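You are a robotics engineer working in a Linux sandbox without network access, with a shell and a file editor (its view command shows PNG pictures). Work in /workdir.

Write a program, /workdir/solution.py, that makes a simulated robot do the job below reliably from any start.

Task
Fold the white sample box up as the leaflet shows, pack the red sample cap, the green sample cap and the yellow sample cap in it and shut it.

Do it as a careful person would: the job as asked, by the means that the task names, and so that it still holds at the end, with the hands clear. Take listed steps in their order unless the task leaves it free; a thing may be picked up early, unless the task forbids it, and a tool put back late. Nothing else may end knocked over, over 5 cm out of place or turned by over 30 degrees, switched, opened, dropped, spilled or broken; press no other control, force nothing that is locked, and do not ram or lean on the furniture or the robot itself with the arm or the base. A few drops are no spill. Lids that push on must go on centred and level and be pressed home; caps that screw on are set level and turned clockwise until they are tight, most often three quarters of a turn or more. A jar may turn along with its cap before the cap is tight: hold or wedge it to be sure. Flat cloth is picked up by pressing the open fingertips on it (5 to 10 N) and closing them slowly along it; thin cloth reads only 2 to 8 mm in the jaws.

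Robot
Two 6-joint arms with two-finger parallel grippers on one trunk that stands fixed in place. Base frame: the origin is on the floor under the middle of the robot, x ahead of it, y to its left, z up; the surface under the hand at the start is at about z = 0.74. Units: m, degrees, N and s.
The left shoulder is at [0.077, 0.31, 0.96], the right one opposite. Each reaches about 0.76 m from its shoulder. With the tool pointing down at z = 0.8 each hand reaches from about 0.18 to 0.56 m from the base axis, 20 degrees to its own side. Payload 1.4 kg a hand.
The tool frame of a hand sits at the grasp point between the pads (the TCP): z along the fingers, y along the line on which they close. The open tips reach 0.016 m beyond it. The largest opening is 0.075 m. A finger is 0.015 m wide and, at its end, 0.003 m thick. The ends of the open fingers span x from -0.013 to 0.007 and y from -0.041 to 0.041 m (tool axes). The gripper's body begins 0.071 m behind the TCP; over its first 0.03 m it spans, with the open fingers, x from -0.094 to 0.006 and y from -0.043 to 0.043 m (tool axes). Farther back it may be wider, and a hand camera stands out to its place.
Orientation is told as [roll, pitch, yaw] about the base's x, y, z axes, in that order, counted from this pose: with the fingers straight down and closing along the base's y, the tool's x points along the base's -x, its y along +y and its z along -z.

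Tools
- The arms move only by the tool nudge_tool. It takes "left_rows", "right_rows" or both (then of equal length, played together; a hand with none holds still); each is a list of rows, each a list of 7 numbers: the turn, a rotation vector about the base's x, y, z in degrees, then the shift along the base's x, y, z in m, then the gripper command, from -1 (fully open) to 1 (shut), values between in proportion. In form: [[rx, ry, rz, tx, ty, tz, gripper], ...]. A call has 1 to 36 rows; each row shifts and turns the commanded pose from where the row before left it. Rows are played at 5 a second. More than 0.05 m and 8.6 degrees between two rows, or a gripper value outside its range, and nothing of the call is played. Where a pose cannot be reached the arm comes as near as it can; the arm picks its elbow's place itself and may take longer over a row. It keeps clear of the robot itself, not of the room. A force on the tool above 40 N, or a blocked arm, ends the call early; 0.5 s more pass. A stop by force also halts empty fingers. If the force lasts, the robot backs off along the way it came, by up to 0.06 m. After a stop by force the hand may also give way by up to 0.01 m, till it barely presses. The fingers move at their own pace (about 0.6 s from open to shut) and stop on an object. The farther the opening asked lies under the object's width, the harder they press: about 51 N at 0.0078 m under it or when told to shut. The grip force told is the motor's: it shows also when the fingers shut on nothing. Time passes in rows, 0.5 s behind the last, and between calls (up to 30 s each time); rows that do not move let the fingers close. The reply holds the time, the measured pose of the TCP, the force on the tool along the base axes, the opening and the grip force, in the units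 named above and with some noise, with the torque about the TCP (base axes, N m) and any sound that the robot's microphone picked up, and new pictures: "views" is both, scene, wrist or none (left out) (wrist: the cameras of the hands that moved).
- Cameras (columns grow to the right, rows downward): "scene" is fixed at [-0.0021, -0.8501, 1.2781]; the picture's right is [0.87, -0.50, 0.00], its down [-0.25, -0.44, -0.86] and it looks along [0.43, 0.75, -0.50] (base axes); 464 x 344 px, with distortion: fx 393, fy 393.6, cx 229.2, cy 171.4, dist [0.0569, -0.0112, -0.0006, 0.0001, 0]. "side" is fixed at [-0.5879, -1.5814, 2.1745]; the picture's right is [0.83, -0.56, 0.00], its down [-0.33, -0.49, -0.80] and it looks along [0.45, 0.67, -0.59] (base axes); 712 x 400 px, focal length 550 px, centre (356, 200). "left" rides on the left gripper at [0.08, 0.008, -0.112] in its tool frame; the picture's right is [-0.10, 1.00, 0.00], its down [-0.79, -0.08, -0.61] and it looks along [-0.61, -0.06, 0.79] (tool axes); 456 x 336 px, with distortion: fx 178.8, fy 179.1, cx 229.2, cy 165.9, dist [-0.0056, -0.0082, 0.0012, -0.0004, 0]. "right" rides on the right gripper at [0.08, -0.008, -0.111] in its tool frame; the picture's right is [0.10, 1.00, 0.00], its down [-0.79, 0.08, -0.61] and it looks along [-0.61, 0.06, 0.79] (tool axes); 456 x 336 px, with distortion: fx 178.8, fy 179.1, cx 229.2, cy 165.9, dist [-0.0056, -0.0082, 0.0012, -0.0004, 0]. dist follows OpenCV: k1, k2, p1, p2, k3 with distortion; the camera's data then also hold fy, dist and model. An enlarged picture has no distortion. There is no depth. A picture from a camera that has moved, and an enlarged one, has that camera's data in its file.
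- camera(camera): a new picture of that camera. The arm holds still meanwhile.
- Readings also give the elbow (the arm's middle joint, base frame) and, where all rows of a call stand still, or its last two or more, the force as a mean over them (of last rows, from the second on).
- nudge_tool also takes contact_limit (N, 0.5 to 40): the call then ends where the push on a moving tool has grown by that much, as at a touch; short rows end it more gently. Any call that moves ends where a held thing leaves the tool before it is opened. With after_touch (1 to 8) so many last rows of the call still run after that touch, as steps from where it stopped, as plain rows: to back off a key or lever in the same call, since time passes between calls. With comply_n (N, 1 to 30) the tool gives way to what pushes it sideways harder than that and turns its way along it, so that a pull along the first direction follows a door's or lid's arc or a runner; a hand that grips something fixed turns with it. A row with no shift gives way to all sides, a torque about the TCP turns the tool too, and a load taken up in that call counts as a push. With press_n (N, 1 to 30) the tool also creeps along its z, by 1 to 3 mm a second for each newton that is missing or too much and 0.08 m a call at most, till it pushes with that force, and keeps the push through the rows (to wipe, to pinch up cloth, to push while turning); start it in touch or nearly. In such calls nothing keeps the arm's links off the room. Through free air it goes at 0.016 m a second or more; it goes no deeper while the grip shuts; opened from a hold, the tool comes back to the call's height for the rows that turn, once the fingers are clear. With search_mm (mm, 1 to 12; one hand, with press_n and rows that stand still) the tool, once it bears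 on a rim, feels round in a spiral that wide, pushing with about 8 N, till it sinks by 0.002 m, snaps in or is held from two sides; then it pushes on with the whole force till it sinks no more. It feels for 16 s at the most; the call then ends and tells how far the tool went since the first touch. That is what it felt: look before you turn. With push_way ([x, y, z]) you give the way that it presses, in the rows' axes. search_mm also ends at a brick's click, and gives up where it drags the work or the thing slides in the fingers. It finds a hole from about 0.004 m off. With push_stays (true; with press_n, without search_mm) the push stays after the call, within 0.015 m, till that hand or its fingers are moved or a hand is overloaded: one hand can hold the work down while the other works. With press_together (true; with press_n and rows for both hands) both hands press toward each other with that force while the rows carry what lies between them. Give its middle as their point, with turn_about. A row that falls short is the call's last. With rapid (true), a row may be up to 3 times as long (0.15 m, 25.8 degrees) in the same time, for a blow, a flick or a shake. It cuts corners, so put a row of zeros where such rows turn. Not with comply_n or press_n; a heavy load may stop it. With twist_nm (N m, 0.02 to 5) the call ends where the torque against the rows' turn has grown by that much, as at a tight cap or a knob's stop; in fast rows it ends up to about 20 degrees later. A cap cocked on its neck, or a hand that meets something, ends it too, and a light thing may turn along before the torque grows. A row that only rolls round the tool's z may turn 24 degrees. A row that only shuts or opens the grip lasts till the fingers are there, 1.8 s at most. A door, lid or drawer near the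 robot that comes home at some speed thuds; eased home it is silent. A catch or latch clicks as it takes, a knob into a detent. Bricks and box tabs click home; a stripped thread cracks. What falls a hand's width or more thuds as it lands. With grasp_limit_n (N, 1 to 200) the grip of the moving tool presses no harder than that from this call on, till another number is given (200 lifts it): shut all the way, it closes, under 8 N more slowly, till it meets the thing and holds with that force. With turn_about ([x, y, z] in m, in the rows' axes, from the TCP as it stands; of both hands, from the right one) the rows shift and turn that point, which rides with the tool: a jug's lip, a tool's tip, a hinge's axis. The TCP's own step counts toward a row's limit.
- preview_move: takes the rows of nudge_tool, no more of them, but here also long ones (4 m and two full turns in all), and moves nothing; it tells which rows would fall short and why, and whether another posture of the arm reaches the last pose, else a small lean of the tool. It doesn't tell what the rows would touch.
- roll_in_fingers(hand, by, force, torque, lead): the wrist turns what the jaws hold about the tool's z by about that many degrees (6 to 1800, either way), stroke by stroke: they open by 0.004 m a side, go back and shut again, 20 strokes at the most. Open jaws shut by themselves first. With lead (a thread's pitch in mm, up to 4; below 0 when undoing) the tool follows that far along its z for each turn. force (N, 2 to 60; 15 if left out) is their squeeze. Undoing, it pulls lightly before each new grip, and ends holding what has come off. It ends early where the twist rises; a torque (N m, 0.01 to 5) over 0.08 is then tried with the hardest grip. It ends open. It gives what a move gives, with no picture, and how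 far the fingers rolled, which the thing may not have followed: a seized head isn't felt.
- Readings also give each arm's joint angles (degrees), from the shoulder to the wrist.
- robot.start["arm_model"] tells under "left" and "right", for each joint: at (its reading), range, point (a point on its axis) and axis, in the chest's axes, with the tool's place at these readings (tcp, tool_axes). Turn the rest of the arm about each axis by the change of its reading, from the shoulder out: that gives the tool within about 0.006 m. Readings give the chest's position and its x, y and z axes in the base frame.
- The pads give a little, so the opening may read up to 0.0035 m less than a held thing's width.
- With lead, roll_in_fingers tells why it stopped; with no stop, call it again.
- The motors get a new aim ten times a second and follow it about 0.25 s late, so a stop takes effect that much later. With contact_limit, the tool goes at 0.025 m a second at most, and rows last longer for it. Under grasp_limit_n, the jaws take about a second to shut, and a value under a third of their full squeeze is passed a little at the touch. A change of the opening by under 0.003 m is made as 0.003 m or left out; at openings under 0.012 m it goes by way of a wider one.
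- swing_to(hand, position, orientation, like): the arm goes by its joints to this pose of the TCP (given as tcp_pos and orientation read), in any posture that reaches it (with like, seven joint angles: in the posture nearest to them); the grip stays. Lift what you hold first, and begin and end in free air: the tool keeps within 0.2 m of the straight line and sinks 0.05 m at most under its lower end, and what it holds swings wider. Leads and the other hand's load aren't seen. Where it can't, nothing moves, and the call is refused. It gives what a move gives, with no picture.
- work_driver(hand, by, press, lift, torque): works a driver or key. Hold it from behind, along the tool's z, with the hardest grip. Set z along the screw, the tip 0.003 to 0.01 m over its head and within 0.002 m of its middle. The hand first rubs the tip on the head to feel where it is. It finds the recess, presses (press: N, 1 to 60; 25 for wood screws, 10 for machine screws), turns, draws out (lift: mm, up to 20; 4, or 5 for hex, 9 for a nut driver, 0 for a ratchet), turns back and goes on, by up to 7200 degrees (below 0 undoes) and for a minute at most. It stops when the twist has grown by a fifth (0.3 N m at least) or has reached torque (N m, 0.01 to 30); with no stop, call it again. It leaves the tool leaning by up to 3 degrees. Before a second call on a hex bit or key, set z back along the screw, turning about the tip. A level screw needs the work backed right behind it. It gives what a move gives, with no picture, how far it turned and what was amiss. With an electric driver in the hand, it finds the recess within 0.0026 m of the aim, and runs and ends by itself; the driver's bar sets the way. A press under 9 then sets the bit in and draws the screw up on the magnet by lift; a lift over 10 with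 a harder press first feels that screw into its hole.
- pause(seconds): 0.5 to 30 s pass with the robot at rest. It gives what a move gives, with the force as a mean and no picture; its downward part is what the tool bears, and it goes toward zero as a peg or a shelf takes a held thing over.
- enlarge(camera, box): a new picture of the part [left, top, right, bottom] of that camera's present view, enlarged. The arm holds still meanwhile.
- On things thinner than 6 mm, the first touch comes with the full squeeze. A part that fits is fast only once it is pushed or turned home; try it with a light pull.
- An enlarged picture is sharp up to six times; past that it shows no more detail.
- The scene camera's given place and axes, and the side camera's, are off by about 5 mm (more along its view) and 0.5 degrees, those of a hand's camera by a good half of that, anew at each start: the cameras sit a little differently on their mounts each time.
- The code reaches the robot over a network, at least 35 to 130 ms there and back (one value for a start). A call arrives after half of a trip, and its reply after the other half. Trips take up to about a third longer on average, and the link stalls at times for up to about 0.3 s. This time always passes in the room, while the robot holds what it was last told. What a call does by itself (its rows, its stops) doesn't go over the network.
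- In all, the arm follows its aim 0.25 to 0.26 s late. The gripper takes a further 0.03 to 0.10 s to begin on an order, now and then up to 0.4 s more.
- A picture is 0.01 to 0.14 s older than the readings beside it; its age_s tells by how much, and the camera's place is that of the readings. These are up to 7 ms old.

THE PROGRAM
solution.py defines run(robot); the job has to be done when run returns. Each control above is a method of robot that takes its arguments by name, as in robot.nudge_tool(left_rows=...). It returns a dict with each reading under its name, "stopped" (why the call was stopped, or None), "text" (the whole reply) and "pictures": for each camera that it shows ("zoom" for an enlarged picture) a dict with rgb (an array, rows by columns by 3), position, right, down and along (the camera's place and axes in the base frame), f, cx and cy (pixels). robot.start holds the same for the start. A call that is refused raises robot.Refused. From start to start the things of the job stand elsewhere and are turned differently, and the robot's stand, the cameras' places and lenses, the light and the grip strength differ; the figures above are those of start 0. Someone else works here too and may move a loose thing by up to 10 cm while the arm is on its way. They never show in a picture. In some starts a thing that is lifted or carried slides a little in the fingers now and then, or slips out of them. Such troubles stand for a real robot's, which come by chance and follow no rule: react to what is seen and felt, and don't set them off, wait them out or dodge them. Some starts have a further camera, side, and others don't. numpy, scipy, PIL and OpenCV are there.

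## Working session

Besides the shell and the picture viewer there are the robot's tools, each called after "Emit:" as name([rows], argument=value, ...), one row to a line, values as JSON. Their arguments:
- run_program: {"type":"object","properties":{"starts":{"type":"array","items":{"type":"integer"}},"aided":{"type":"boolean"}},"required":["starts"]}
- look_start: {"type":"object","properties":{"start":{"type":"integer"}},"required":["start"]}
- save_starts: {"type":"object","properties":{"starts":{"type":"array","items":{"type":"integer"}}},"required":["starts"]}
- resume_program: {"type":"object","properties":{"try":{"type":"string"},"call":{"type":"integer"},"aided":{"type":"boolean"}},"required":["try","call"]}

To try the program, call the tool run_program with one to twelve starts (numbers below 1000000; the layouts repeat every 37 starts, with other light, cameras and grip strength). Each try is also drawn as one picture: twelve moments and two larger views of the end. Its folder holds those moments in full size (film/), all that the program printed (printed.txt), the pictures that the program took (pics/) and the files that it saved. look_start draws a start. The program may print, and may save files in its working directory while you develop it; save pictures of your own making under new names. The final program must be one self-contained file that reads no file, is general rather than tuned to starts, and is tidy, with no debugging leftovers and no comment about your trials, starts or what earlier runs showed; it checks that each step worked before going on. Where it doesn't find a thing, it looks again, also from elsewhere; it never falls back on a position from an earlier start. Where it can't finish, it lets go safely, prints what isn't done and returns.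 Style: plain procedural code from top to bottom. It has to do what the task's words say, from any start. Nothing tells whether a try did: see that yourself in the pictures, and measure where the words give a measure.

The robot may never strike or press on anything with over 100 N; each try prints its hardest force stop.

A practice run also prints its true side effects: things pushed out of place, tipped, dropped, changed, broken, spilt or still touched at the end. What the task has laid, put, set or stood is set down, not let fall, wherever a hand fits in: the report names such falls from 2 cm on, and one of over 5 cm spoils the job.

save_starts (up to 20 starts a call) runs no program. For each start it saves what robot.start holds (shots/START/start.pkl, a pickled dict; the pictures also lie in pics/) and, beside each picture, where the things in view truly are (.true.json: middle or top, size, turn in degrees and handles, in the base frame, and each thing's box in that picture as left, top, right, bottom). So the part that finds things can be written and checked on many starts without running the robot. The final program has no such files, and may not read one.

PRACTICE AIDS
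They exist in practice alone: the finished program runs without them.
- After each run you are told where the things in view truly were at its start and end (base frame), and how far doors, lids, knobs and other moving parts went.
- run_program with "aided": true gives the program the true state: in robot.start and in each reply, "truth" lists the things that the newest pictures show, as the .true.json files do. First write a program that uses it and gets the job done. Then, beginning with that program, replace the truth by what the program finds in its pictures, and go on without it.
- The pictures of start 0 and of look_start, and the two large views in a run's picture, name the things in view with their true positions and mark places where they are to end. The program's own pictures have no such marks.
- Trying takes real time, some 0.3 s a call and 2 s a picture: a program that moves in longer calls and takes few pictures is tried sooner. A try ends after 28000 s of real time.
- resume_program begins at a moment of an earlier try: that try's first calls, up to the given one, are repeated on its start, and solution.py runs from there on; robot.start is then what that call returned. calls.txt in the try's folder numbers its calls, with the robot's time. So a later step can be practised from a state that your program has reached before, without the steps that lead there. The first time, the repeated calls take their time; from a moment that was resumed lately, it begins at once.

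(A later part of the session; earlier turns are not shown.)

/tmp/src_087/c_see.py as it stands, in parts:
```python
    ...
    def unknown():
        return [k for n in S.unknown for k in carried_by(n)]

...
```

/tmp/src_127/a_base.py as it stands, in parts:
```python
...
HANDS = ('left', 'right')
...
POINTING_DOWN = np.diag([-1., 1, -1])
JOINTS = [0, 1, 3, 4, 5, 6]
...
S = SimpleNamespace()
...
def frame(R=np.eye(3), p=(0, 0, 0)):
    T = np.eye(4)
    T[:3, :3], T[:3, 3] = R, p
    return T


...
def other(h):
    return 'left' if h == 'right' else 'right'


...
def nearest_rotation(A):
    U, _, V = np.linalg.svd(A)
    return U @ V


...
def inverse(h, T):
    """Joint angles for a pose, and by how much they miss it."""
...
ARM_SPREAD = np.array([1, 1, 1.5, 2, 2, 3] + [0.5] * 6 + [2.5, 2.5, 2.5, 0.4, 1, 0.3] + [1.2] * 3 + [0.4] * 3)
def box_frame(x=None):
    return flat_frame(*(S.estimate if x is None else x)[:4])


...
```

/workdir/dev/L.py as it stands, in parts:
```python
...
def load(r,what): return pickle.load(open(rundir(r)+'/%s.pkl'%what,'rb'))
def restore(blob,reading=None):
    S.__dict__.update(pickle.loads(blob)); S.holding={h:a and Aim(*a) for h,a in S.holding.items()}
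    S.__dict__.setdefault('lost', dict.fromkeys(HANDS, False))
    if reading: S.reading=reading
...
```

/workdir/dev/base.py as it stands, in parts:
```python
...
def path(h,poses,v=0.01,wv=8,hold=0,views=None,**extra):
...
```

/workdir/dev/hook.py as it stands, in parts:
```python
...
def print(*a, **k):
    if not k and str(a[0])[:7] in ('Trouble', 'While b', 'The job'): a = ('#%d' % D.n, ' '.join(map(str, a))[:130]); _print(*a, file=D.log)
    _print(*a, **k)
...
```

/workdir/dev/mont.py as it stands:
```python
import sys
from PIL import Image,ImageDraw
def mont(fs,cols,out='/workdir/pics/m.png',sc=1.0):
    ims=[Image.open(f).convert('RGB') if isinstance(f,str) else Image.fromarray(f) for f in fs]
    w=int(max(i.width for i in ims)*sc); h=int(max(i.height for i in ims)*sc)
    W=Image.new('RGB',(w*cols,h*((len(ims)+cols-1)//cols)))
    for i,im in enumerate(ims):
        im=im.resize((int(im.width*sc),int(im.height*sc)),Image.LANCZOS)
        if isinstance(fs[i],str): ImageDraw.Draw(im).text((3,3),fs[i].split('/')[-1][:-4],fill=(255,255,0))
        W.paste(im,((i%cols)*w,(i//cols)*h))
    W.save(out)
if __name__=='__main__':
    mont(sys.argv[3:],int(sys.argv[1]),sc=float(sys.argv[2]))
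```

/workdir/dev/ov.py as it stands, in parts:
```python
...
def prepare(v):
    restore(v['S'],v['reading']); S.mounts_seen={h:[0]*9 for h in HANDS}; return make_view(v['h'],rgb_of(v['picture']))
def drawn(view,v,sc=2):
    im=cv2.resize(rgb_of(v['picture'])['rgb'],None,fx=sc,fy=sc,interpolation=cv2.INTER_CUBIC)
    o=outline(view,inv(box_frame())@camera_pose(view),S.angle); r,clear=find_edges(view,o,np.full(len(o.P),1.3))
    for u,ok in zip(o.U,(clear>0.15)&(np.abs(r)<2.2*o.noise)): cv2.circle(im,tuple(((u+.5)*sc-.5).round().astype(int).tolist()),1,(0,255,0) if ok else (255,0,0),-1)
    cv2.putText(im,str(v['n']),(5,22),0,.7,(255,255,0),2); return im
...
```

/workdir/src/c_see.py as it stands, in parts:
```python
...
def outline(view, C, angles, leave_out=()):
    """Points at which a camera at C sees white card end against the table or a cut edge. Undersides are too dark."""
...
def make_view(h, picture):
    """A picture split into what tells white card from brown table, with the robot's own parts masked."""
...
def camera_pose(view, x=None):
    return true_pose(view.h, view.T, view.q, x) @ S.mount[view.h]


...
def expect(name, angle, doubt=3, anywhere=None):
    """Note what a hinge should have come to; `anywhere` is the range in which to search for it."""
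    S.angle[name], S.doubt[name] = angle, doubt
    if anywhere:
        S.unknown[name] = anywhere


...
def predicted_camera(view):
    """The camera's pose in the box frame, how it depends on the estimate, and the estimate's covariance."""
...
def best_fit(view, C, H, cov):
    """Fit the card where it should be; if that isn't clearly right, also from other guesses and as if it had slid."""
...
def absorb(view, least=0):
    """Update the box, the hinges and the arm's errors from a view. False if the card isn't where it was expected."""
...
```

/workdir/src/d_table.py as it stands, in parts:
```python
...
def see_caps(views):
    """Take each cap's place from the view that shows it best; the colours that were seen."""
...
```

View /workdir/pics/m.png

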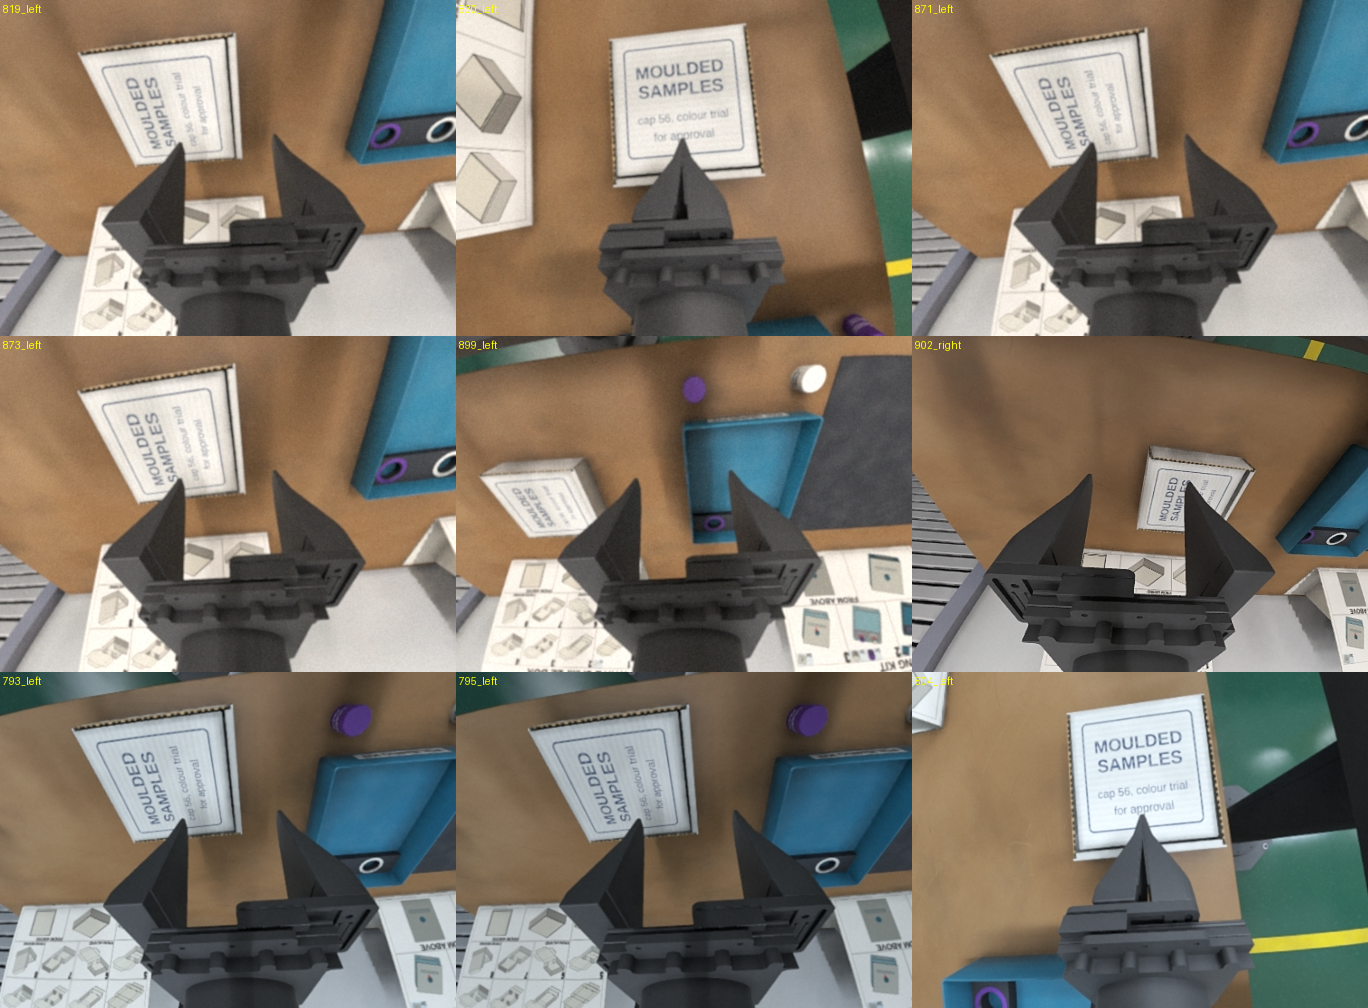

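```bash
cd /workdir; grep -H "SEE l.*see_lid" runs/1[12]*/log.txt runs/13*/log.txt | sed 's/runs.//; s/.log.txt//' | awk '{printf "%s %s %s ", $1,$5,$6; for(i=7;i<=NF;i++) if($i ~ /^(bw|l|lf)=/) printf "%s ", $i; print ""}' | tail -60; cat runs/134_start50/pics/871_left.json; cat dev/L.py; cat dev/ov.py
```

```text
110_start11:#687 NO 226/0.68 bw=88 l=90(93) lf=88 
110_start11:#689 NO 111/0.56 bw=48? l=40?(93) lf=55(87) 
110_start11:#692 NO 111/0.58 bw=48? l=40?(93) lf=55(87) 
110_start11:#695 ok 307/0.74 bw=81 l=42(93) lf=56(87) 
110_start11:#738 ok 224/0.83 bw=85 l=97(94) lf=88 
110_start12:#709 ok 256/0.80 bw=87 l=91 lf=88 
110_start15:#676 ok 321/0.90 bw=87 l=95 lf=88 
110_start17:#803 ok 223/0.77 bw=94 l=87(92) lf=88 
110_start6:#675 ok 284/0.81 bw=46 l=47 lf=55(64) 
110_start6:#731 ok 245/0.94 bw=86 l=92 lf=88 
110_start9:#644 ok 248/0.82 bw=94 l=86(90) lf=88(82) 
114_start19:#652 ok 239/0.80 bw=87 l=92 lf=88 
114_start21:#1207 ok 241/0.80 bw=87 l=91 lf=88 
114_start22:#715 ok 220/0.89 bw=87 l=94 lf=88 
114_start25:#671 ok 236/0.90 bw=87 l=91 lf=88 
126_start29:#625 ok 293/0.84 bw=87 l=91 lf=88 
126_start30:#753 ok 269/0.76 bw=88 l=91 lf=88 
126_start31:#716 ok 231/0.80 bw=86 l=92 lf=88 
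126_start32:#631 ok 267/0.93 bw=87 l=92 lf=88 
126_start35:#771 ok 243/0.79 bw=87 l=92 lf=88 
128_start2:#661 ok 243/0.80 bw=87 l=91 lf=88 
128_start20:#686 ok 292/0.84 bw=87 l=91 lf=88 
128_start23:#725 ok 264/0.92 bw=86 l=93 lf=88 
128_start27:#720 ok 253/0.87 bw=87 l=93 lf=88 
128_start28:#697 NO 67/0.34 bw=48?(24) l=40? lf=55 
128_start28:#700 NO 66/0.35 bw=48?(24) l=40? lf=55 
128_start28:#703 NO 176/0.57 bw=48? l=40? lf=55(58) 
128_start28:#706 NO 67/0.40 bw=48?(24) l=40? lf=55(58) 
128_start28:#782 ok 250/0.85 bw=86 l=86 lf=88(91) 
128_start28:#825 ok 255/0.90 bw=92 l=84 lf=88(91) 
128_start34:#865 ok 229/0.81 bw=85 l=92(88) lf=88 
128_start5:#675 ok 247/0.86 bw=85 l=81 lf=88 
128_start9:#620 ok 242/0.88 bw=86 l=91 lf=88 
130_start28:#710 ok 245/0.80 bw=87 l=94 lf=88(86) 
131_start5:#678 ok 243/0.85 bw=85 l=81 lf=88 
131_start5:#704 ok 235/0.88 bw=87 l=96(93) lf=88 
{"position": [0.3302, 0.114, 1.0373], "right": [0.134, 0.9909, -0.0169], "down": [0.7801, -0.095, 0.6184], "along": [0.6112, -0.096, -0.7857], "f": 178.8, "cx": 229.2, "cy": 165.9, "fy": 179.1, "dist": [-0.0056, -0.0082, 0.0012, -0.0004, 0], "model": "radial", "age_s": 0.097}"""offline access to the program and to a run's records"""
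import sys,glob,pickle,types,os
os.chdir('/workdir')
exec(''.join(open(f).read() for f in sorted(glob.glob('/workdir/src/*.py'))))
np.set_printoptions(suppress=True,linewidth=220)
def rundir(r): return sorted(glob.glob("/workdir/runs/%s"%(r.replace(".","_start") if "." in r else r+"*")))[0]
def load(r,what): return pickle.load(open(rundir(r)+'/%s.pkl'%what,'rb'))
def restore(blob,reading=None):
    S.__dict__.update(pickle.loads(blob)); S.holding={h:a and Aim(*a) for h,a in S.holding.items()}
    S.__dict__.setdefault('lost', dict.fromkeys(HANDS, False))
    if reading: S.reading=reading
def _chain(a,b,r,n): return [(*(np.array(a,float)+(np.array(b,float)-a)*t),r) for t in np.linspace(0,1,n)]
_BODY=np.array([(x,y,-75,13) for x in(-84,-58,-32,-6) for y in(-31,0,31)]+_chain((-44,0,-112),(-44,0,-175),29,4)+_chain((0,0,-150),(60,0,-131),9,4)+[(90,0,-121,19)],float)
_FINGER=np.array([(0,1.6,13,3),(0,2,4,4),(-10,2,4,4),(1,3,-9,5),(-22,3,-9,5),(1,6,-24,6),(-18,6,-24,6),(-36,6,-24,6),(-4,13,-50,11),(-30,13,-50,11),(-52,13,-48,11),(-72,13,-56,10),(-88,13,-60,8)],float)
def spheres(h,q,w):
    T,pts,axs=forward(h,q)
    F=_FINGER+[0,w/2,0,0]; H=np.vstack([F,F*[1,-1,1,1],_BODY]); H=np.c_[apply(T,H[:,:3]),H[:,3]]
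    out=(pts[4]-pts[5])@axs[4]; o=axs[4]*np.sign(out); c=pts[4]-o*abs(out)
    wrist=[(*(c+o*40),36),(*(c+o*66),36),(*c,30),(*pts[3],36),(*((pts[3]+c+o*70)/2),28)]
    A=np.vstack([H,wrist,_chain(pts[2],pts[3],33,8)[:-1],_chain(pts[1],pts[2],36,8)])
    return A,['finger']*26+['rail']*12+['motor']*4+['cam']*5+['wrist']*5+['fore']*7+['upper']*8
def arm_gap(ql,wl,qr,wr):
    A,na=spheres('left',ql,wl); B,nb=spheres('right',qr,wr)
    G=norm(A[:,None,:3]-B[None,:,:3],axis=2)-A[:,None,3]-B[None,:,3]; i,j=np.unravel_index(G.argmin(),G.shape)
    return '%4.0f %s/%s'%(G.min(),na[i],nb[j])
"""ov.py RUN n...: the views of these calls with the outline that the program expected after its fit (green hit, red miss)"""
exec(open('/workdir/dev/L.py').read())
from mont import mont
def rgb_of(p): return p if 'rgb' in p else dict(p,rgb=cv2.imdecode(p['png'],1))
def prepare(v):
    restore(v['S'],v['reading']); S.mounts_seen={h:[0]*9 for h in HANDS}; return make_view(v['h'],rgb_of(v['picture']))
def drawn(view,v,sc=2):
    im=cv2.resize(rgb_of(v['picture'])['rgb'],None,fx=sc,fy=sc,interpolation=cv2.INTER_CUBIC)
    o=outline(view,inv(box_frame())@camera_pose(view),S.angle); r,clear=find_edges(view,o,np.full(len(o.P),1.3))
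    for u,ok in zip(o.U,(clear>0.15)&(np.abs(r)<2.2*o.noise)): cv2.circle(im,tuple(((u+.5)*sc-.5).round().astype(int).tolist()),1,(0,255,0) if ok else (255,0,0),-1)
    cv2.putText(im,str(v['n']),(5,22),0,.7,(255,255,0),2); return im
if __name__=='__main__':
    out=[]
    for n in sys.argv[1:]:
        if '.' in n or n[0]=='0' or n[0]=='r': V=load(n.lstrip('r'),'views'); continue
        v=[v for v in V if v['n']==int(n)][0]; view=prepare(v); print(n,absorb(view),list(S.unknown)); out.append(drawn(view,v))
    mont(out,2 if len(out)>1 else 1,sc=1 if len(out)<2 else 0.7)
```

```bash
cd /workdir; cat src/a_base.py src/b_move.py; sed -n '/^def see_caps/,$p' src/c_see.py src/d_table.py | head -30
```

```text
"""Fold the mailer box as its leaflet shows, pack the three sample caps and shut the lid.

Lengths are in mm, angles in degrees and forces in N. The box frame has its origin under the middle of the box's
floor, y toward the lid and z up. The hand cameras fit a hinged model of the card to each picture; that gives the
box's place, its fold angles and the errors of the arms' readings. The arms are soft, so a wanted force is made by
commanding the pose that the joints' springs need for it.
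"""
import re
from collections import namedtuple
from types import SimpleNamespace

import cv2
import numpy as np
from numpy.linalg import inv, norm
from scipy.spatial.transform import Rotation

HANDS = ('left', 'right')
X, Y, Z = np.eye(3)
TIP = 16 * Z
TABLE_Z = 740
POINTING_DOWN = np.diag([-1., 1, -1])
JOINTS = [0, 1, 3, 4, 5, 6]
STIFFNESS = np.array([80, 80, 80, 10, 10, 10]) * 1000.
MOST_LEAN = 54
CAP_RADIUS, CAP_HEIGHT = 29, 26
COLOURS = ('red', 'green', 'yellow')

S = SimpleNamespace()


class Mishap(Exception):
    """A move went wrong; the step can be tried again."""


class Failed(Exception):
    """The job can't be finished."""


# ---------------------------------------------------------------- geometry

def rot(v):
    return Rotation.from_rotvec(np.radians(np.asarray(v, float))).as_matrix()


def rotvec(R):
    return np.degrees(Rotation.from_matrix(R[:3, :3]).as_rotvec())


def frame(R=np.eye(3), p=(0, 0, 0)):
    T = np.eye(4)
    T[:3, :3], T[:3, 3] = R, p
    return T


def twist(x):
    return frame(rot(x[3:6]), x[:3])


def turn_about(point, v):
    R = rot(v)
    return frame(R, point - R @ point)


def flat_frame(x, y, yaw, z=TABLE_Z):
    return frame(rot(yaw * Z), (x, y, z))


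def apply(T, P):
    return np.asarray(P, float) @ T[:3, :3].T + T[:3, 3]


def vec(x=0, y=0, z=0):
    return np.array([x, y, z], float)


def unit(v):
    return v / np.maximum(norm(v, axis=-1, keepdims=True), 1e-9)


def cos_sin(a):
    return np.cos(np.radians(a)), np.sin(np.radians(a))


def wrap(a):
    return (a + 180) % 360 - 180


def other(h):
    return 'left' if h == 'right' else 'right'


# ---------------------------------------------------------------- the arms and their errors

def read_pose(h):
    R = Rotation.from_euler('xyz', S.reading[h + '_orientation'], degrees=True).as_matrix()
    return frame(R @ POINTING_DOWN, np.array(S.reading[h + '_tcp_pos']) * 1000)


def read_joints(h):
    return np.array(S.reading[h + '_joint angles'])[JOINTS]


def opening(h):
    return S.reading[h + '_gripper_width'] * 1000


def nearest_rotation(A):
    U, _, V = np.linalg.svd(A)
    return U @ V


def arm_model(start, h):
    m = start['arm_model'][h]
    chest = frame(nearest_rotation(np.array(start['chest axes']).T), np.array(start['chest position']) * 1000)
    tool = chest @ frame(nearest_rotation(np.array(m['tool_axes']).T), np.array(m['tcp']) * 1000)
    return SimpleNamespace(at=np.array(m['at'])[JOINTS], range=np.array(m['range'])[JOINTS], tool=tool,
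                           points=apply(chest, np.array(m['point'])[JOINTS] * 1000),
                           axes=unit(np.array(m['axis'])[JOINTS] @ chest[:3, :3].T))


def forward(h, q):
    """The tool's pose, and a point and the axis of each joint."""
    m = S.arm[h]
    T, points, axes = np.eye(4), np.zeros((6, 3)), np.zeros((6, 3))
    for i, R in enumerate(rot(m.axes * (q - m.at)[:, None])):
        points[i], axes[i] = apply(T, m.points[i]), T[:3, :3] @ m.axes[i]
        T = T @ frame(R, m.points[i] - R @ m.points[i])
    return T @ m.tool, points, axes


def inverse(h, T):
    """Joint angles for a pose, and by how much they miss it."""
    m = S.arm[h]
    d = T[:3, 3] - m.points[0]
    q = np.array([np.degrees(np.arctan2(d[1], d[0])) * m.axes[0, 2], 45, 85, 40, 90, 0])
    for _ in range(50):
        now, points, axes = forward(h, q)
        e = np.r_[T[:3, 3] - now[:3, 3], 200 * np.radians(rotvec(T @ inv(now)))]
        if norm(e) < 0.05:
            break
        J = np.c_[np.cross(axes, now[:3, 3] - points), 200 * axes].T
        dq = np.degrees(np.linalg.solve(J.T @ J + 10 * np.eye(6), J.T @ e))
        q = np.clip(q + dq * min(1, 20 / np.abs(dq).max()), *m.range.T)
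    return q, norm(e)


# The estimate holds the box's x, y, yaw and z, and for each arm: joint offsets, joint scale errors, the error of
# its base, and what is left over at the hand in its present posture.
ARM_PART = {'left': slice(4, 28), 'right': slice(28, 52)}
ARM_SPREAD = np.array([1, 1, 1.5, 2, 2, 3] + [0.5] * 6 + [2.5, 2.5, 2.5, 0.4, 1, 0.3] + [1.2] * 3 + [0.4] * 3)


def box_frame(x=None):
    return flat_frame(*(S.estimate if x is None else x)[:4])


def true_pose(h, T, q, x=None):
    e = (S.estimate if x is None else x)[ARM_PART[h]]
    base = frame(p=S.arm[h].points[0])
    return (base @ twist(e[12:18]) @ inv(base) @ forward(h, q + e[:6] + e[6:12] * np.radians(q))[0]
            @ inv(forward(h, q)[0]) @ T @ twist(e[18:]))


def hand_in_box(h):
    return inv(box_frame()) @ true_pose(h, read_pose(h), read_joints(h))


def where(h, at=TIP):
    return apply(hand_in_box(h), at)


def hand_parts(w):
    """Convex parts of a hand in its tool frame: the fingers, then the body."""
    tip = [(7, 0, 16), (-6, 0, 16), (7, 3, 16), (-6, 3, 16)]
    middle = [(7, 0, -12), (7, 8, -12), (-32, 0, -12), (-32, 8, -12)]
    root = [(7, 0, -64), (7, 29, -64), (-96, 0, -55), (-96, 12, -55)]
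    fingers = [(np.array(p, float) + w / 2 * Y) * [1, s, 1] for p in (tip + middle, middle + root) for s in (1, -1)]
    return fingers + [np.array([(x, y, z) for x in (8, -96) for y in (-46, 46) for z in (-60, -150)], float)]


CAMERA_BODY = np.array([(x, y, z) for x in (68, 110) for y in (-24, 24) for z in (-102, -140)], float)

# ---------------------------------------------------------------- motion

# An aim puts the tool's point `at` on P with the orientation R (box frame), the jaws at w, pushing with F.
Aim = namedtuple('Aim', 'P R w F at', defaults=(0, vec(), TIP))


def pointing(camera, *leans):
    """Fingers down with the camera toward that azimuth of the box; then the body leans toward (x, y), pair by pair."""
    R = rot((camera + 180) * Z) @ POINTING_DOWN
    for x, y in leans:
        R = rot((-y, x, 0)) @ R
    return R


def fingertip(R, toward, w):
    """The tip of the finger that lies toward the given direction."""
    return TIP + np.sign(R[:, 1] @ toward) * w / 2 * Y


def shifted(a, d):
    return a._replace(P=a.P + d, F=vec())


def wanted_pose(a):
    return box_frame() @ frame(a.R, a.P - a.R @ a.at)


def in_reach(h, a, elbow=33):
    T = wanted_pose(a)
    q, miss = inverse(h, T @ inv(true_pose(h, T, inverse(h, T)[0])) @ T)
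    return miss < 1 and q[2] > elbow and np.abs(q[:, None] - S.arm[h].range).min() > 4


def trunk_gap(a):
    """How far the hand and its camera keep off the plate that carries the arms."""
    P = apply(wanted_pose(a), np.vstack(hand_parts(75) + [CAMERA_BODY]))
    return np.hypot(np.maximum(P[:, 0] - 150, 0), np.maximum(P[:, 2] - 860, 0)).min()


def eased(h, a, also=(), most=30):
    """The aim's orientation, leant toward the shoulder as far as the reach asks."""
    d = unit((apply(inv(box_frame()), S.arm[h].points[0]) - a.P) * [1, 1, 0])
    for lean in np.arange(0, most + 1, 3):
        R = rot(lean * np.cross(Z, d)) @ a.R
        if all(in_reach(h, a._replace(P=P, R=R)) for P in (a.P, *also)):
            break
    return R


def springs(h, q, a):
    """The joints' deflection that makes an aim's force, and the share of it at which the arm isn't taken for blocked."""
    now, points, axes = forward(h, q)
    J = np.cross(axes, apply(now, a.at) - points)
    give = J @ box_frame()[:3, :3] @ a.F / STIFFNESS
    return np.degrees(give), 68 / max(norm(give @ J) - 2.7 * norm(a.F), 68)


def unstretched(h, T, at):
    """The elbow must keep off its stop, so the hand leans about its point `at` toward the shoulder, or else falls short."""
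    P = apply(T, at)
    inward = unit((S.arm[h].points[0] - P) * [1, 1, 0])
    spare = np.clip(MOST_LEAN + 1 - np.degrees(np.arccos(np.clip(-T[2, 2], -1, 1))), 0, 20)
    for more in range(36):
        nearer = frame(p=max(more - spare, 0) * inward) @ turn_about(P, min(more, spare) * np.cross(Z, inward)) @ T
        q, miss = inverse(h, nearer)
        if q[2] > (25 if miss < 1 else 45):
            break
    return nearer


def command(h, a):
    """The pose to command for an aim, and the jaws' opening."""
    T = wanted_pose(a)
    q, _ = inverse(h, T)
    give, share = springs(h, q, a)
    T = forward(h, q + share * give)[0] @ inv(forward(h, q)[0]) @ T @ inv(true_pose(h, T, q)) @ T
    return unstretched(h, frame(p=S.bias[h][:3]) @ turn_about(apply(T, a.at), S.bias[h][3:]) @ T, a.at), a.w


def call(name, **arguments):
    try:
        reply = getattr(S.robot, name)(**arguments)
    except S.robot.Refused as refusal:
        raise Mishap(str(refusal))
    if 'left_tcp_pos' in reply:
        S.reading = reply
    S.clicked |= any('click' in str(v) for k, v in reply.items() if 'sound' in k or 'heard' in k)
    return reply


def part_way(A, B, t):
    return frame(rot(t * rotvec(B @ inv(A))) @ A[:3, :3], A[:3, 3] + t * (B - A)[:3, 3])


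def steps_to(h, goals, step, turn):
    out, last = [], S.sent[h][0]
    for T, w in goals:
        n = max(1, int(np.ceil(max(norm((T - last)[:3, 3]) / step, norm(rotvec(T @ inv(last))) / turn) - 1e-6)))
        out += [(part_way(last, T, i / n), w) for i in range(1, n + 1)]
        last = T
    return out


def row_between(A, B, w):
    return [float(v) for v in (*rotvec(B @ inv(A)), *(B - A)[:3, 3] / 1000, np.clip(1 - w / 37.5, -1, 1))]


def play(goals, step=20, turn=8, wait=0, **options):
    """Send commanded poses as rows, the hands in step. A row that falls short ends its call; the rest is sent anew."""
    paths = {h: steps_to(h, G, step, turn) for h, G in goals.items()}
    n = max(map(len, paths.values())) + wait
    paths = {h: path + path[-1:] * (n - len(path)) for h, path in paths.items()}
    for _ in range(n // 36 + 4):
        poses = {h: [S.sent[h]] + steps_to(h, path[:36], 49, 8.5)[:36] for h, path in paths.items()}
        count = max(map(len, poses.values())) - 1
        poses = {h: P + P[-1:] * (count + 1 - len(P)) for h, P in poses.items()}
        rows = {h + '_rows': [row_between(A, B, w) for (A, _), (B, w) in zip(P, P[1:])] for h, P in poses.items()}
        reply = call('nudge_tool', **rows, **options)
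        short = {h: re.search(r'row (\d+):.*?short by ([\d.]+) m and ([\d.]+)', str(v)) for h in paths
                 for k, v in reply.items() if k.startswith(h + ' hand out of reach')}
        count = min([count] + [int(m[1]) for m in short.values() if m])
        for h, P in poses.items():
            (A, _), (B, w) = P[count - 1:count + 1]
            if short.get(h):
                missed = (1000 * float(short[h][2]) + 3 * float(short[h][3])) / (
                    norm((B - A)[:3, 3]) + 3 * norm(rotvec(B @ inv(A))) + 0.1)
                B = part_way(B, A, min(missed, 1))
            S.sent[h] = B, w
            S.lost[h] |= bool(short.get(h))
        if reply.get('stopped'):
            for h in HANDS:
                if h in paths or h in reply['stopped']:
                    S.sent[h], S.lost[h] = (read_pose(h), S.sent[h][1]), True
            raise Mishap(reply['stopped'])
        paths = {h: path[count:] for h, path in paths.items()}
        if not any(paths.values()):
            return
    raise Mishap('an arm cannot get to where it is wanted')


def take_stock(h):
    """In free air a hand stands where it was sent. Where the sum of its rows is in doubt, it is sent there by its joints."""
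    T, (sent, w) = read_pose(h), S.sent[h]
    if S.lost[h] or norm((T - sent)[:3, 3]) > 9 or norm(rotvec(T @ inv(sent))) > 3:
        angles = Rotation.from_matrix(sent[:3, :3] @ POINTING_DOWN).as_euler('xyz', degrees=True)
        S.sent[h] = T, w
        if norm((T - sent)[:3, 3]) > 45:
            raise Mishap('the %s hand is held up' % h)
        reply = call('swing_to', hand=h, position=(sent[:3, 3] / 1000).tolist(), orientation=angles.tolist(),
                     like=list(S.reading[h + '_joint angles']))
        if reply.get('stopped'):
            raise Mishap(reply['stopped'])
        S.sent[h], S.lost[h] = (sent, w), False


def move(h, *aims, steady=True, **options):
    """Move one hand through its aims. A hand that holds the box down answers the push, and the box follows it."""
    goals, o = {h: [command(h, a) for a in aims]}, other(h)
    if S.holding[o] and steady:
        goals[o] = [holding_command(o, -0.8 * aims[-1].F)]
    play(goals, **options)
    if S.holding[o]:
        now = apply(box_frame(), where(o))
        S.estimate[:2] += (now - S.held_at)[:2]
        S.held_at = now


def learn(h, a, gain=1., most=60):
    """Take the hand's lag behind an aim into its later commands."""
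    T, B = hand_in_box(h), box_frame()[:3, :3]
    e = a.P - apply(T, a.at)
    S.bias[h] = S.bias[h] + gain * np.r_[B @ e, B @ rotvec(a.R @ T[:3, :3].T)]
    S.bias[h][:3] *= min(1, most / max(norm(S.bias[h][:3]), 1e-6))
    S.bias[h][3:] = np.clip(S.bias[h][3:], -12, 12)
    return norm(e)


def forget(h):
    S.bias[h] = np.zeros(6)


def settle(h, a, times=2, step=15):
    for i in range(times):
        move(h, a, step=step, wait=1)
        miss = learn(h, a, 0.7 if i else 1)
        if miss > 25:
            raise Mishap('the %s hand is held up' % h)
        if miss < 1.5:
            break


def trace(h, aims, gain=0.7, most=40, limit=28, times=1):
    """Go from aim to aim against a load. While the hand lags far behind one, it pushes harder, up to so many times."""
    for a in aims:
        for _ in range(times):
            move(h, a, step=15, turn=5, wait=1)
            miss = learn(h, a, gain, most)
            if miss > limit:
                raise Mishap('the %s hand is held up' % h)
            if miss < 8:
                break


def lowest(T):
    return apply(T, np.vstack(hand_parts(40) + [CAMERA_BODY]))[:, 2].min() - S.estimate[3]


def travel(h, a, clear=75):
    """Go through free air by the joints, with the hand kept above everything on the table."""
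    forget(h)
    start, (goal, w) = S.sent[h][0], command(h, a)
    q0, q1 = inverse(h, start)[0], inverse(h, goal)[0]
    wrists = forward(h, q0)[1][3], forward(h, q1)[1][3]
    n = int(max(np.abs(q1 - q0).max() / 7, norm((goal - start)[:3, 3]) / 35)) + 1
    path = [start]
    for t in np.arange(1, n) / n:
        T, points, _ = forward(h, q0 + t * (q1 - q0))
        path.append(frame(p=(1 - t) * wrists[0] + t * wrists[1] - points[3]) @ T)
    path = [unstretched(h, frame(p=max(0, clear - lowest(T)) * Z) @ T, TIP) for T in path + [goal]]
    play({h: [(T, w) for T in path + [goal]]}, step=40, turn=8.4, wait=1)
    take_stock(h)


def from_table(P, R):
    """An aim given in the robot's base frame, with heights above the table."""
    B = inv(box_frame())
    return Aim(apply(B, P + S.estimate[3] * Z), B[:3, :3] @ R)


def park(h, clear=75):
    release(h)
    a = from_table(vec(280, 380 if h == 'left' else -380, 200), POINTING_DOWN)
    if norm(where(h) - a.P) > 30:
        travel(h, a._replace(w=75), clear)


def holding_command(h, side=vec()):
    q, _ = inverse(h, wanted_pose(S.holding[h]))
    for share in np.arange(1, 0.3, -0.05):
        a = S.holding[h]._replace(F=side * [1, 1, 0] + share * S.holding[h].F)
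        if springs(h, q, a)[1] == 1:
            break
    return command(h, a)


def hold(h, P, R, force=18):
    """Press the card down on the table with the shut fingertips."""
    if S.holding[h] and norm(S.holding[h].P - P) < 1:
        return
    release(h)
    a = Aim(P, eased(h, Aim(P, R), [P + 70 * Z]), F=-force * Z)
    travel(h, shifted(a, 70 * Z))
    look(h)
    move(h, shifted(a, 8 * Z), step=25)
    move(h, a._replace(F=-2 * Z), step=4, wait=1)
    S.holding[h] = a
    play({h: [holding_command(h)]}, step=25, wait=1)
    S.held_at = apply(box_frame(), where(h))


def release(h):
    a, S.holding[h] = S.holding[h], None
    if a:
        move(h, shifted(a, 0), shifted(a, 85 * Z), step=25)


def back_off():
    """Stop pushing, let go, and lift both hands straight up."""
    S.holding = dict.fromkeys(HANDS)
    for h in HANDS:
        T, w = read_pose(h), opening(h)
        if w > 1 and S.reading[h + '_grasp_force'] > 3:
            w = min(75, w + 18)
        forget(h)
        try:
            play({h: [(T, w)]}, step=30, wait=3, grasp_limit_n=200)
            play({h: [(unstretched(h, frame(p=max(0, 90 - lowest(T)) * Z) @ T, TIP), w)]}, step=15, wait=1)
        except Mishap as trouble:
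            print('While backing off:', trouble)

def see_caps(views):
    """Take each cap's place from the view that shows it best; the colours that were seen."""
    seen = []
    for colour in COLOURS:
        middle, share = max((find_cap(view, colour) for view in views), key=lambda found: found[1])
        if share > 0.45:
            S.caps[colour] = middle
            seen.append(colour)
    return seen


def table_vote(view):
    """Where a view speaks for bare table, in shadow too, and where against it; the nearer a place, the more it counts."""
    brownish = view.warm > 0.45 * np.median(np.r_[view.warm[view.brown], 0.3])
    return from_above(view, brownish - 0.4) * norm(GRID - camera_pose(view)[:2, 3], axis=-1).clip(100) ** -4.


def survey():
    """Find the box, the caps, the table's edges and where it is bare."""
    views = [make_view(h, S.robot.start['pictures'][h]) for h in HANDS[::-1]]
    for far in (False, True):
        views += [overlook(h, y, far) for h, y in (('left', 330), ('right', -80), ('right', -330), ('left', 80))]
        views += [] if far else [overlook('left', 120, True)]
        if not find_box(views):
            continue
        card = placed(card_corners(S.angle), box_frame())
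        bare = grown(card, 10) | (sum(from_above(view, view.brown) for view in views) > 0.5)
        bare = cv2.morphologyEx(bare.astype(np.uint8), cv2.MORPH_OPEN, np.ones((3, 3), np.uint8))
        labels = cv2.connectedComponents(bare)[1]
        S.bare = labels == np.median(labels[card])
```

```bash
cd /workdir; cat > dev/ov2.py <<'E'
exec(open('/workdir/dev/ov.py').read().split("if __name__")[0])
out=[]
for a in sys.argv[1:]:
    r,n=a.split(':'); v=[v for v in load(r,'views') if v['n']==int(n)][0]; view=prepare(v); S.unknown.clear()
    for name, angle, doubt in (('back', 88, 2), ('lid', 90, 4), ('flap', 88, 0)): expect(name, angle, doubt)
    C,H,x,cov=predicted_camera(view); f=best_fit(view,C,H,cov)
    print(a,absorb(view),f.hits,f.share,{k:round(float(S.angle[k])) for k in S.angle}, {k:round(float(S.doubt[k]),1) for k in S.angle if S.doubt[k]})
    im=drawn(view,v,4); o=outline(view,inv(box_frame())@camera_pose(view),S.angle); c=(o.U.mean(0)*4).astype(int)
    im=np.pad(im,((400,400),(400,400),(0,0)))[c[1]+60:c[1]+740,c[0]+20:c[0]+780]; out.append(im)
mont(out,2,sc=0.9)
E
python3 dev/ov2.py 110.11:687 126.30:753 128.5:675 128.34:865
```

```text
110.11:687 True 226 0.6848484848484848 {'front': 90, 'top': 82, 'inner': 97, 'back': 85, 'lid': 92, 'flap': 88, ('side', 1): 90, ('ear', 1, -1): 90, ('ear', 1, 1): 93, ('wing', 1): 100, ('side', -1): 90, ('ear', -1, -1): 90, ('ear', -1, 1): 85, ('wing', -1): 95} {'back': 1.3, 'lid': 1.0, ('ear', 1, 1): 1.0, ('wing', 1): 1.0, ('ear', -1, 1): 1.0, ('wing', -1): 1.0}
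126.30:753 True 269 0.7577464788732394 {'front': 90, 'top': 82, 'inner': 97, 'back': 88, 'lid': 91, 'flap': 88, ('side', 1): 90, ('ear', 1, -1): 90, ('ear', 1, 1): 93, ('wing', 1): 95, ('side', -1): 90, ('ear', -1, -1): 90, ('ear', -1, 1): 89, ('wing', -1): 95} {'back': 1.0, 'lid': 1.0, ('ear', 1, 1): 1.0, ('wing', 1): 1.0, ('ear', -1, 1): 1.0, ('wing', -1): 1.0}
128.5:675 True 247 0.8636363636363636 {'front': 90, 'top': 82, 'inner': 97, 'back': 85, 'lid': 81, 'flap': 88, ('side', 1): 90, ('ear', 1, -1): 90, ('ear', 1, 1): 93, ('wing', 1): 93, ('side', -1): 90, ('ear', -1, -1): 90, ('ear', -1, 1): 86, ('wing', -1): 92} {'back': 1.0, 'lid': 1.0, ('ear', 1, 1): 1.0, ('wing', 1): 1.0, ('ear', -1, 1): 1.0, ('wing', -1): 1.0}
128.34:865 True 229 0.8063380281690141 {'front': 90, 'top': 82, 'inner': 97, 'back': 85, 'lid': 92, 'flap': 88, ('side', 1): 90, ('ear', 1, -1): 90, ('ear', 1, 1): 94, ('wing', 1): 90, ('side', -1): 90, ('ear', -1, -1): 90, ('ear', -1, 1): 86, ('wing', -1): 94} {'back': 1.2, 'lid': 1.1, ('ear', 1, 1): 1.0, ('wing', 1): 1.0, ('ear', -1, 1): 1.0, ('wing', -1): 1.0}
```

View /workdir/pics/m.png

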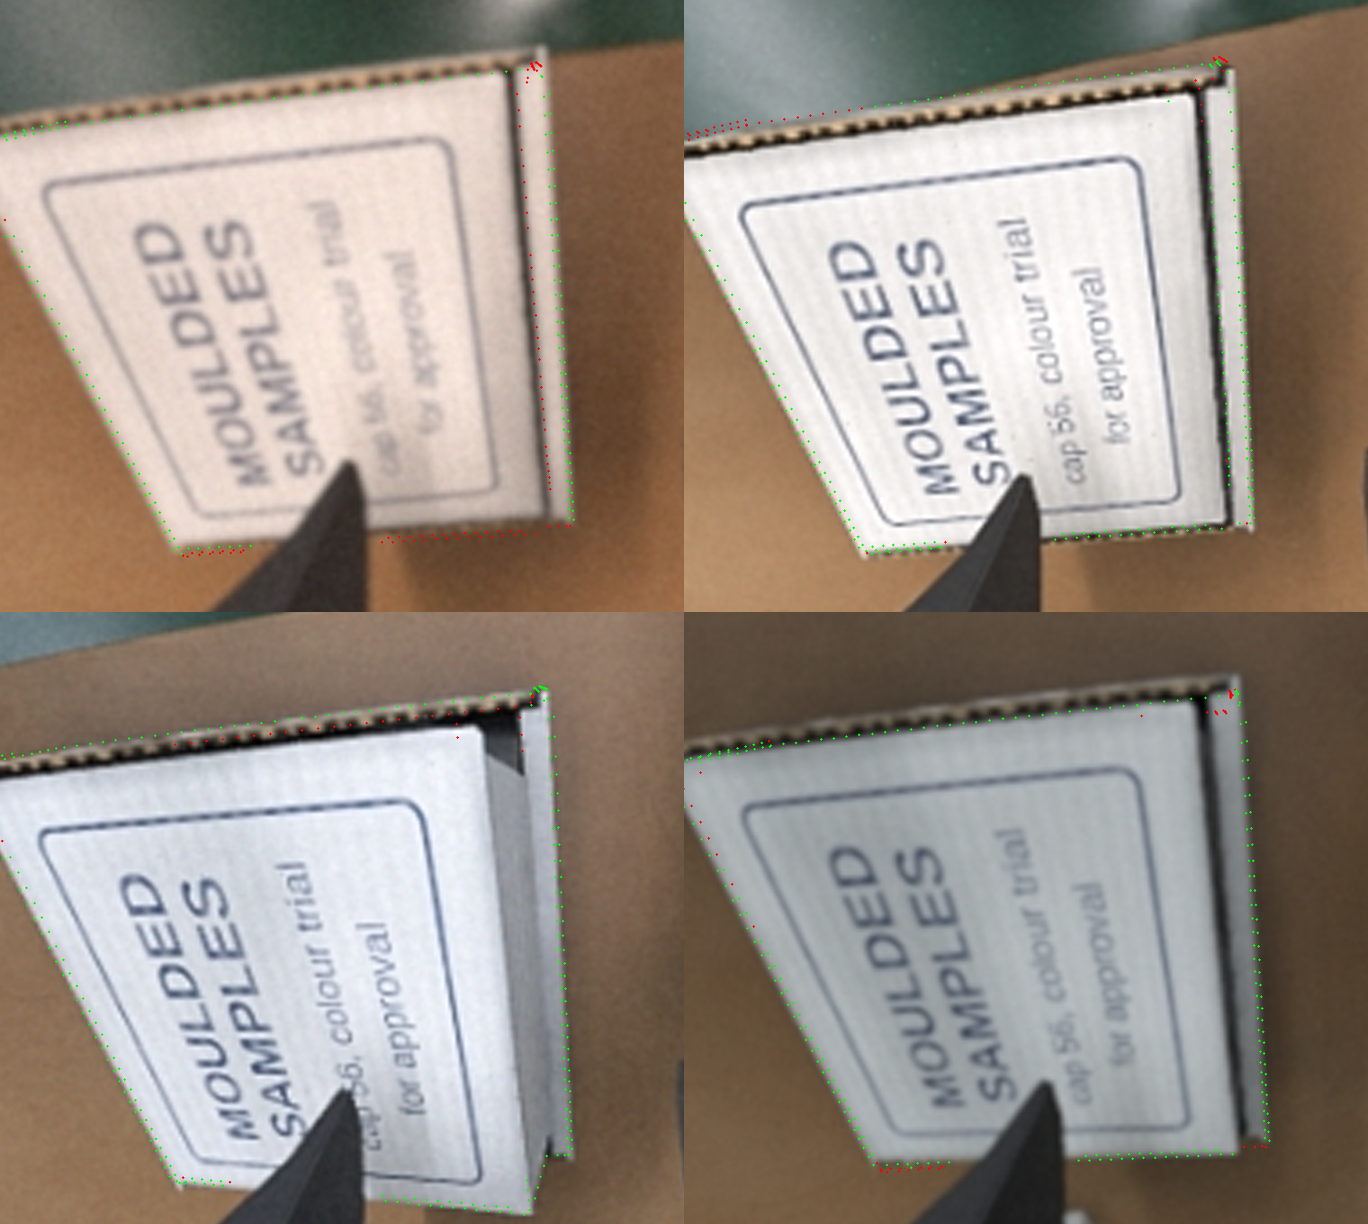

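```bash
cd /workdir; cat > dev/fv.py <<'E'
"""views made from a run's saved pictures, with the true box pose"""
exec(open('/workdir/dev/ov.py').read().split("if __name__")[0])
import json
from PIL import Image
V0=[v for v in load('126.30','views') if v['n']==753][0]
def fake(path,box,w=75):
    restore(V0['S'],dict(V0['reading'])); h=path.split('_')[-1]
    j=json.load(open(path+'.json')); j['rgb']=np.array(Image.open(path+'.png').convert('RGB'))
    nominal=frame(nearest_rotation(np.array([[-0.10,1,0],[-0.79,-0.08,-0.61],[-0.61,-0.06,0.79]] if h=='left' else [[0.10,1,0],[-0.79,0.08,-0.61],[-0.61,0.06,0.79]]).T),(80,8 if h=='left' else -8,-112))
    C=frame(nearest_rotation(np.array([j[k] for k in('right','down','along')]).T),np.array(j['position'])*1000)
    T=C@inv(nominal); q=inverse(h,T)[0]; S.mount[h]=nominal; S.mounts_seen={k:[] for k in HANDS}
    S.reading[h+'_orientation']=Rotation.from_matrix(T[:3,:3]@POINTING_DOWN).as_euler('xyz',degrees=True); S.reading[h+'_tcp_pos']=T[:3,3]/1000
    Q=np.zeros(7); Q[JOINTS]=q; S.reading[h+'_joint angles']=Q; S.reading[h+'_gripper_width']=w/1000
    o=other(h); S.reading[o+'_joint angles']=[-60 if o=='right' else 60,0,0,98,76,90,0]
    S.estimate=np.r_[box,740,np.zeros(48)].astype(float); S.cov=np.diag(np.r_[2,2,1,2,ARM_SPREAD,ARM_SPREAD]**2); S.unknown.clear()
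    for name, angle, doubt in (('back', 88, 2), ('lid', 90, 4), ('flap', 88, 0)): expect(name, angle, doubt)
    return make_view(h,j),dict(picture=j,n=path.split('/')[-1])
if __name__=='__main__':
    out=[]
    for run,box,pics in (('134_start50',(420,28,178),'871_left 876_left 879_left 882_left 899_left 902_right 908_left'),('134_start42',(391,2,180),'793_left 798_left 801_left 821_left 824_right 830_left')):
        for p in pics.split():
            view,v=fake('runs/%s/pics/%s'%(run,p),box); C,H,x,cov=predicted_camera(view); f=best_fit(view,C,H,cov); S.caps={}
            print(run,p,see_caps([view]),absorb(view),f.hits,round(f.share,2),round(S.angle['back']),round(S.angle['lid']))
            im=drawn(view,v,3); o=outline(view,inv(box_frame())@camera_pose(view),S.angle); c=(o.U.mean(0)*3).astype(int)
            out.append(np.pad(im,((400,400),(400,400),(0,0)))[c[1]+150:c[1]+650,c[0]+120:c[0]+680])
    mont(out,4,sc=0.7)
E
python3 dev/fv.py
```

```text
134_start50 871_left [] True 290 0.86 88 96
134_start50 876_left [] True 265 0.87 90 88
134_start50 879_left [] True 298 0.88 89 86
134_start50 882_left [] True 186 0.87 87 90
134_start50 899_left [] True 209 0.97 88 91
134_start50 902_right [] True 293 0.95 86 93
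134_start50 908_left [] True 288 0.89 87 93
134_start42 793_left [] True 242 0.86 90 89
134_start42 798_left [] True 265 0.86 90 88
134_start42 801_left [] True 305 0.84 88 95
134_start42 821_left [] True 337 0.98 88 91
134_start42 824_right [] True 321 0.96 86 94
134_start42 830_left [] True 299 0.91 88 94
```

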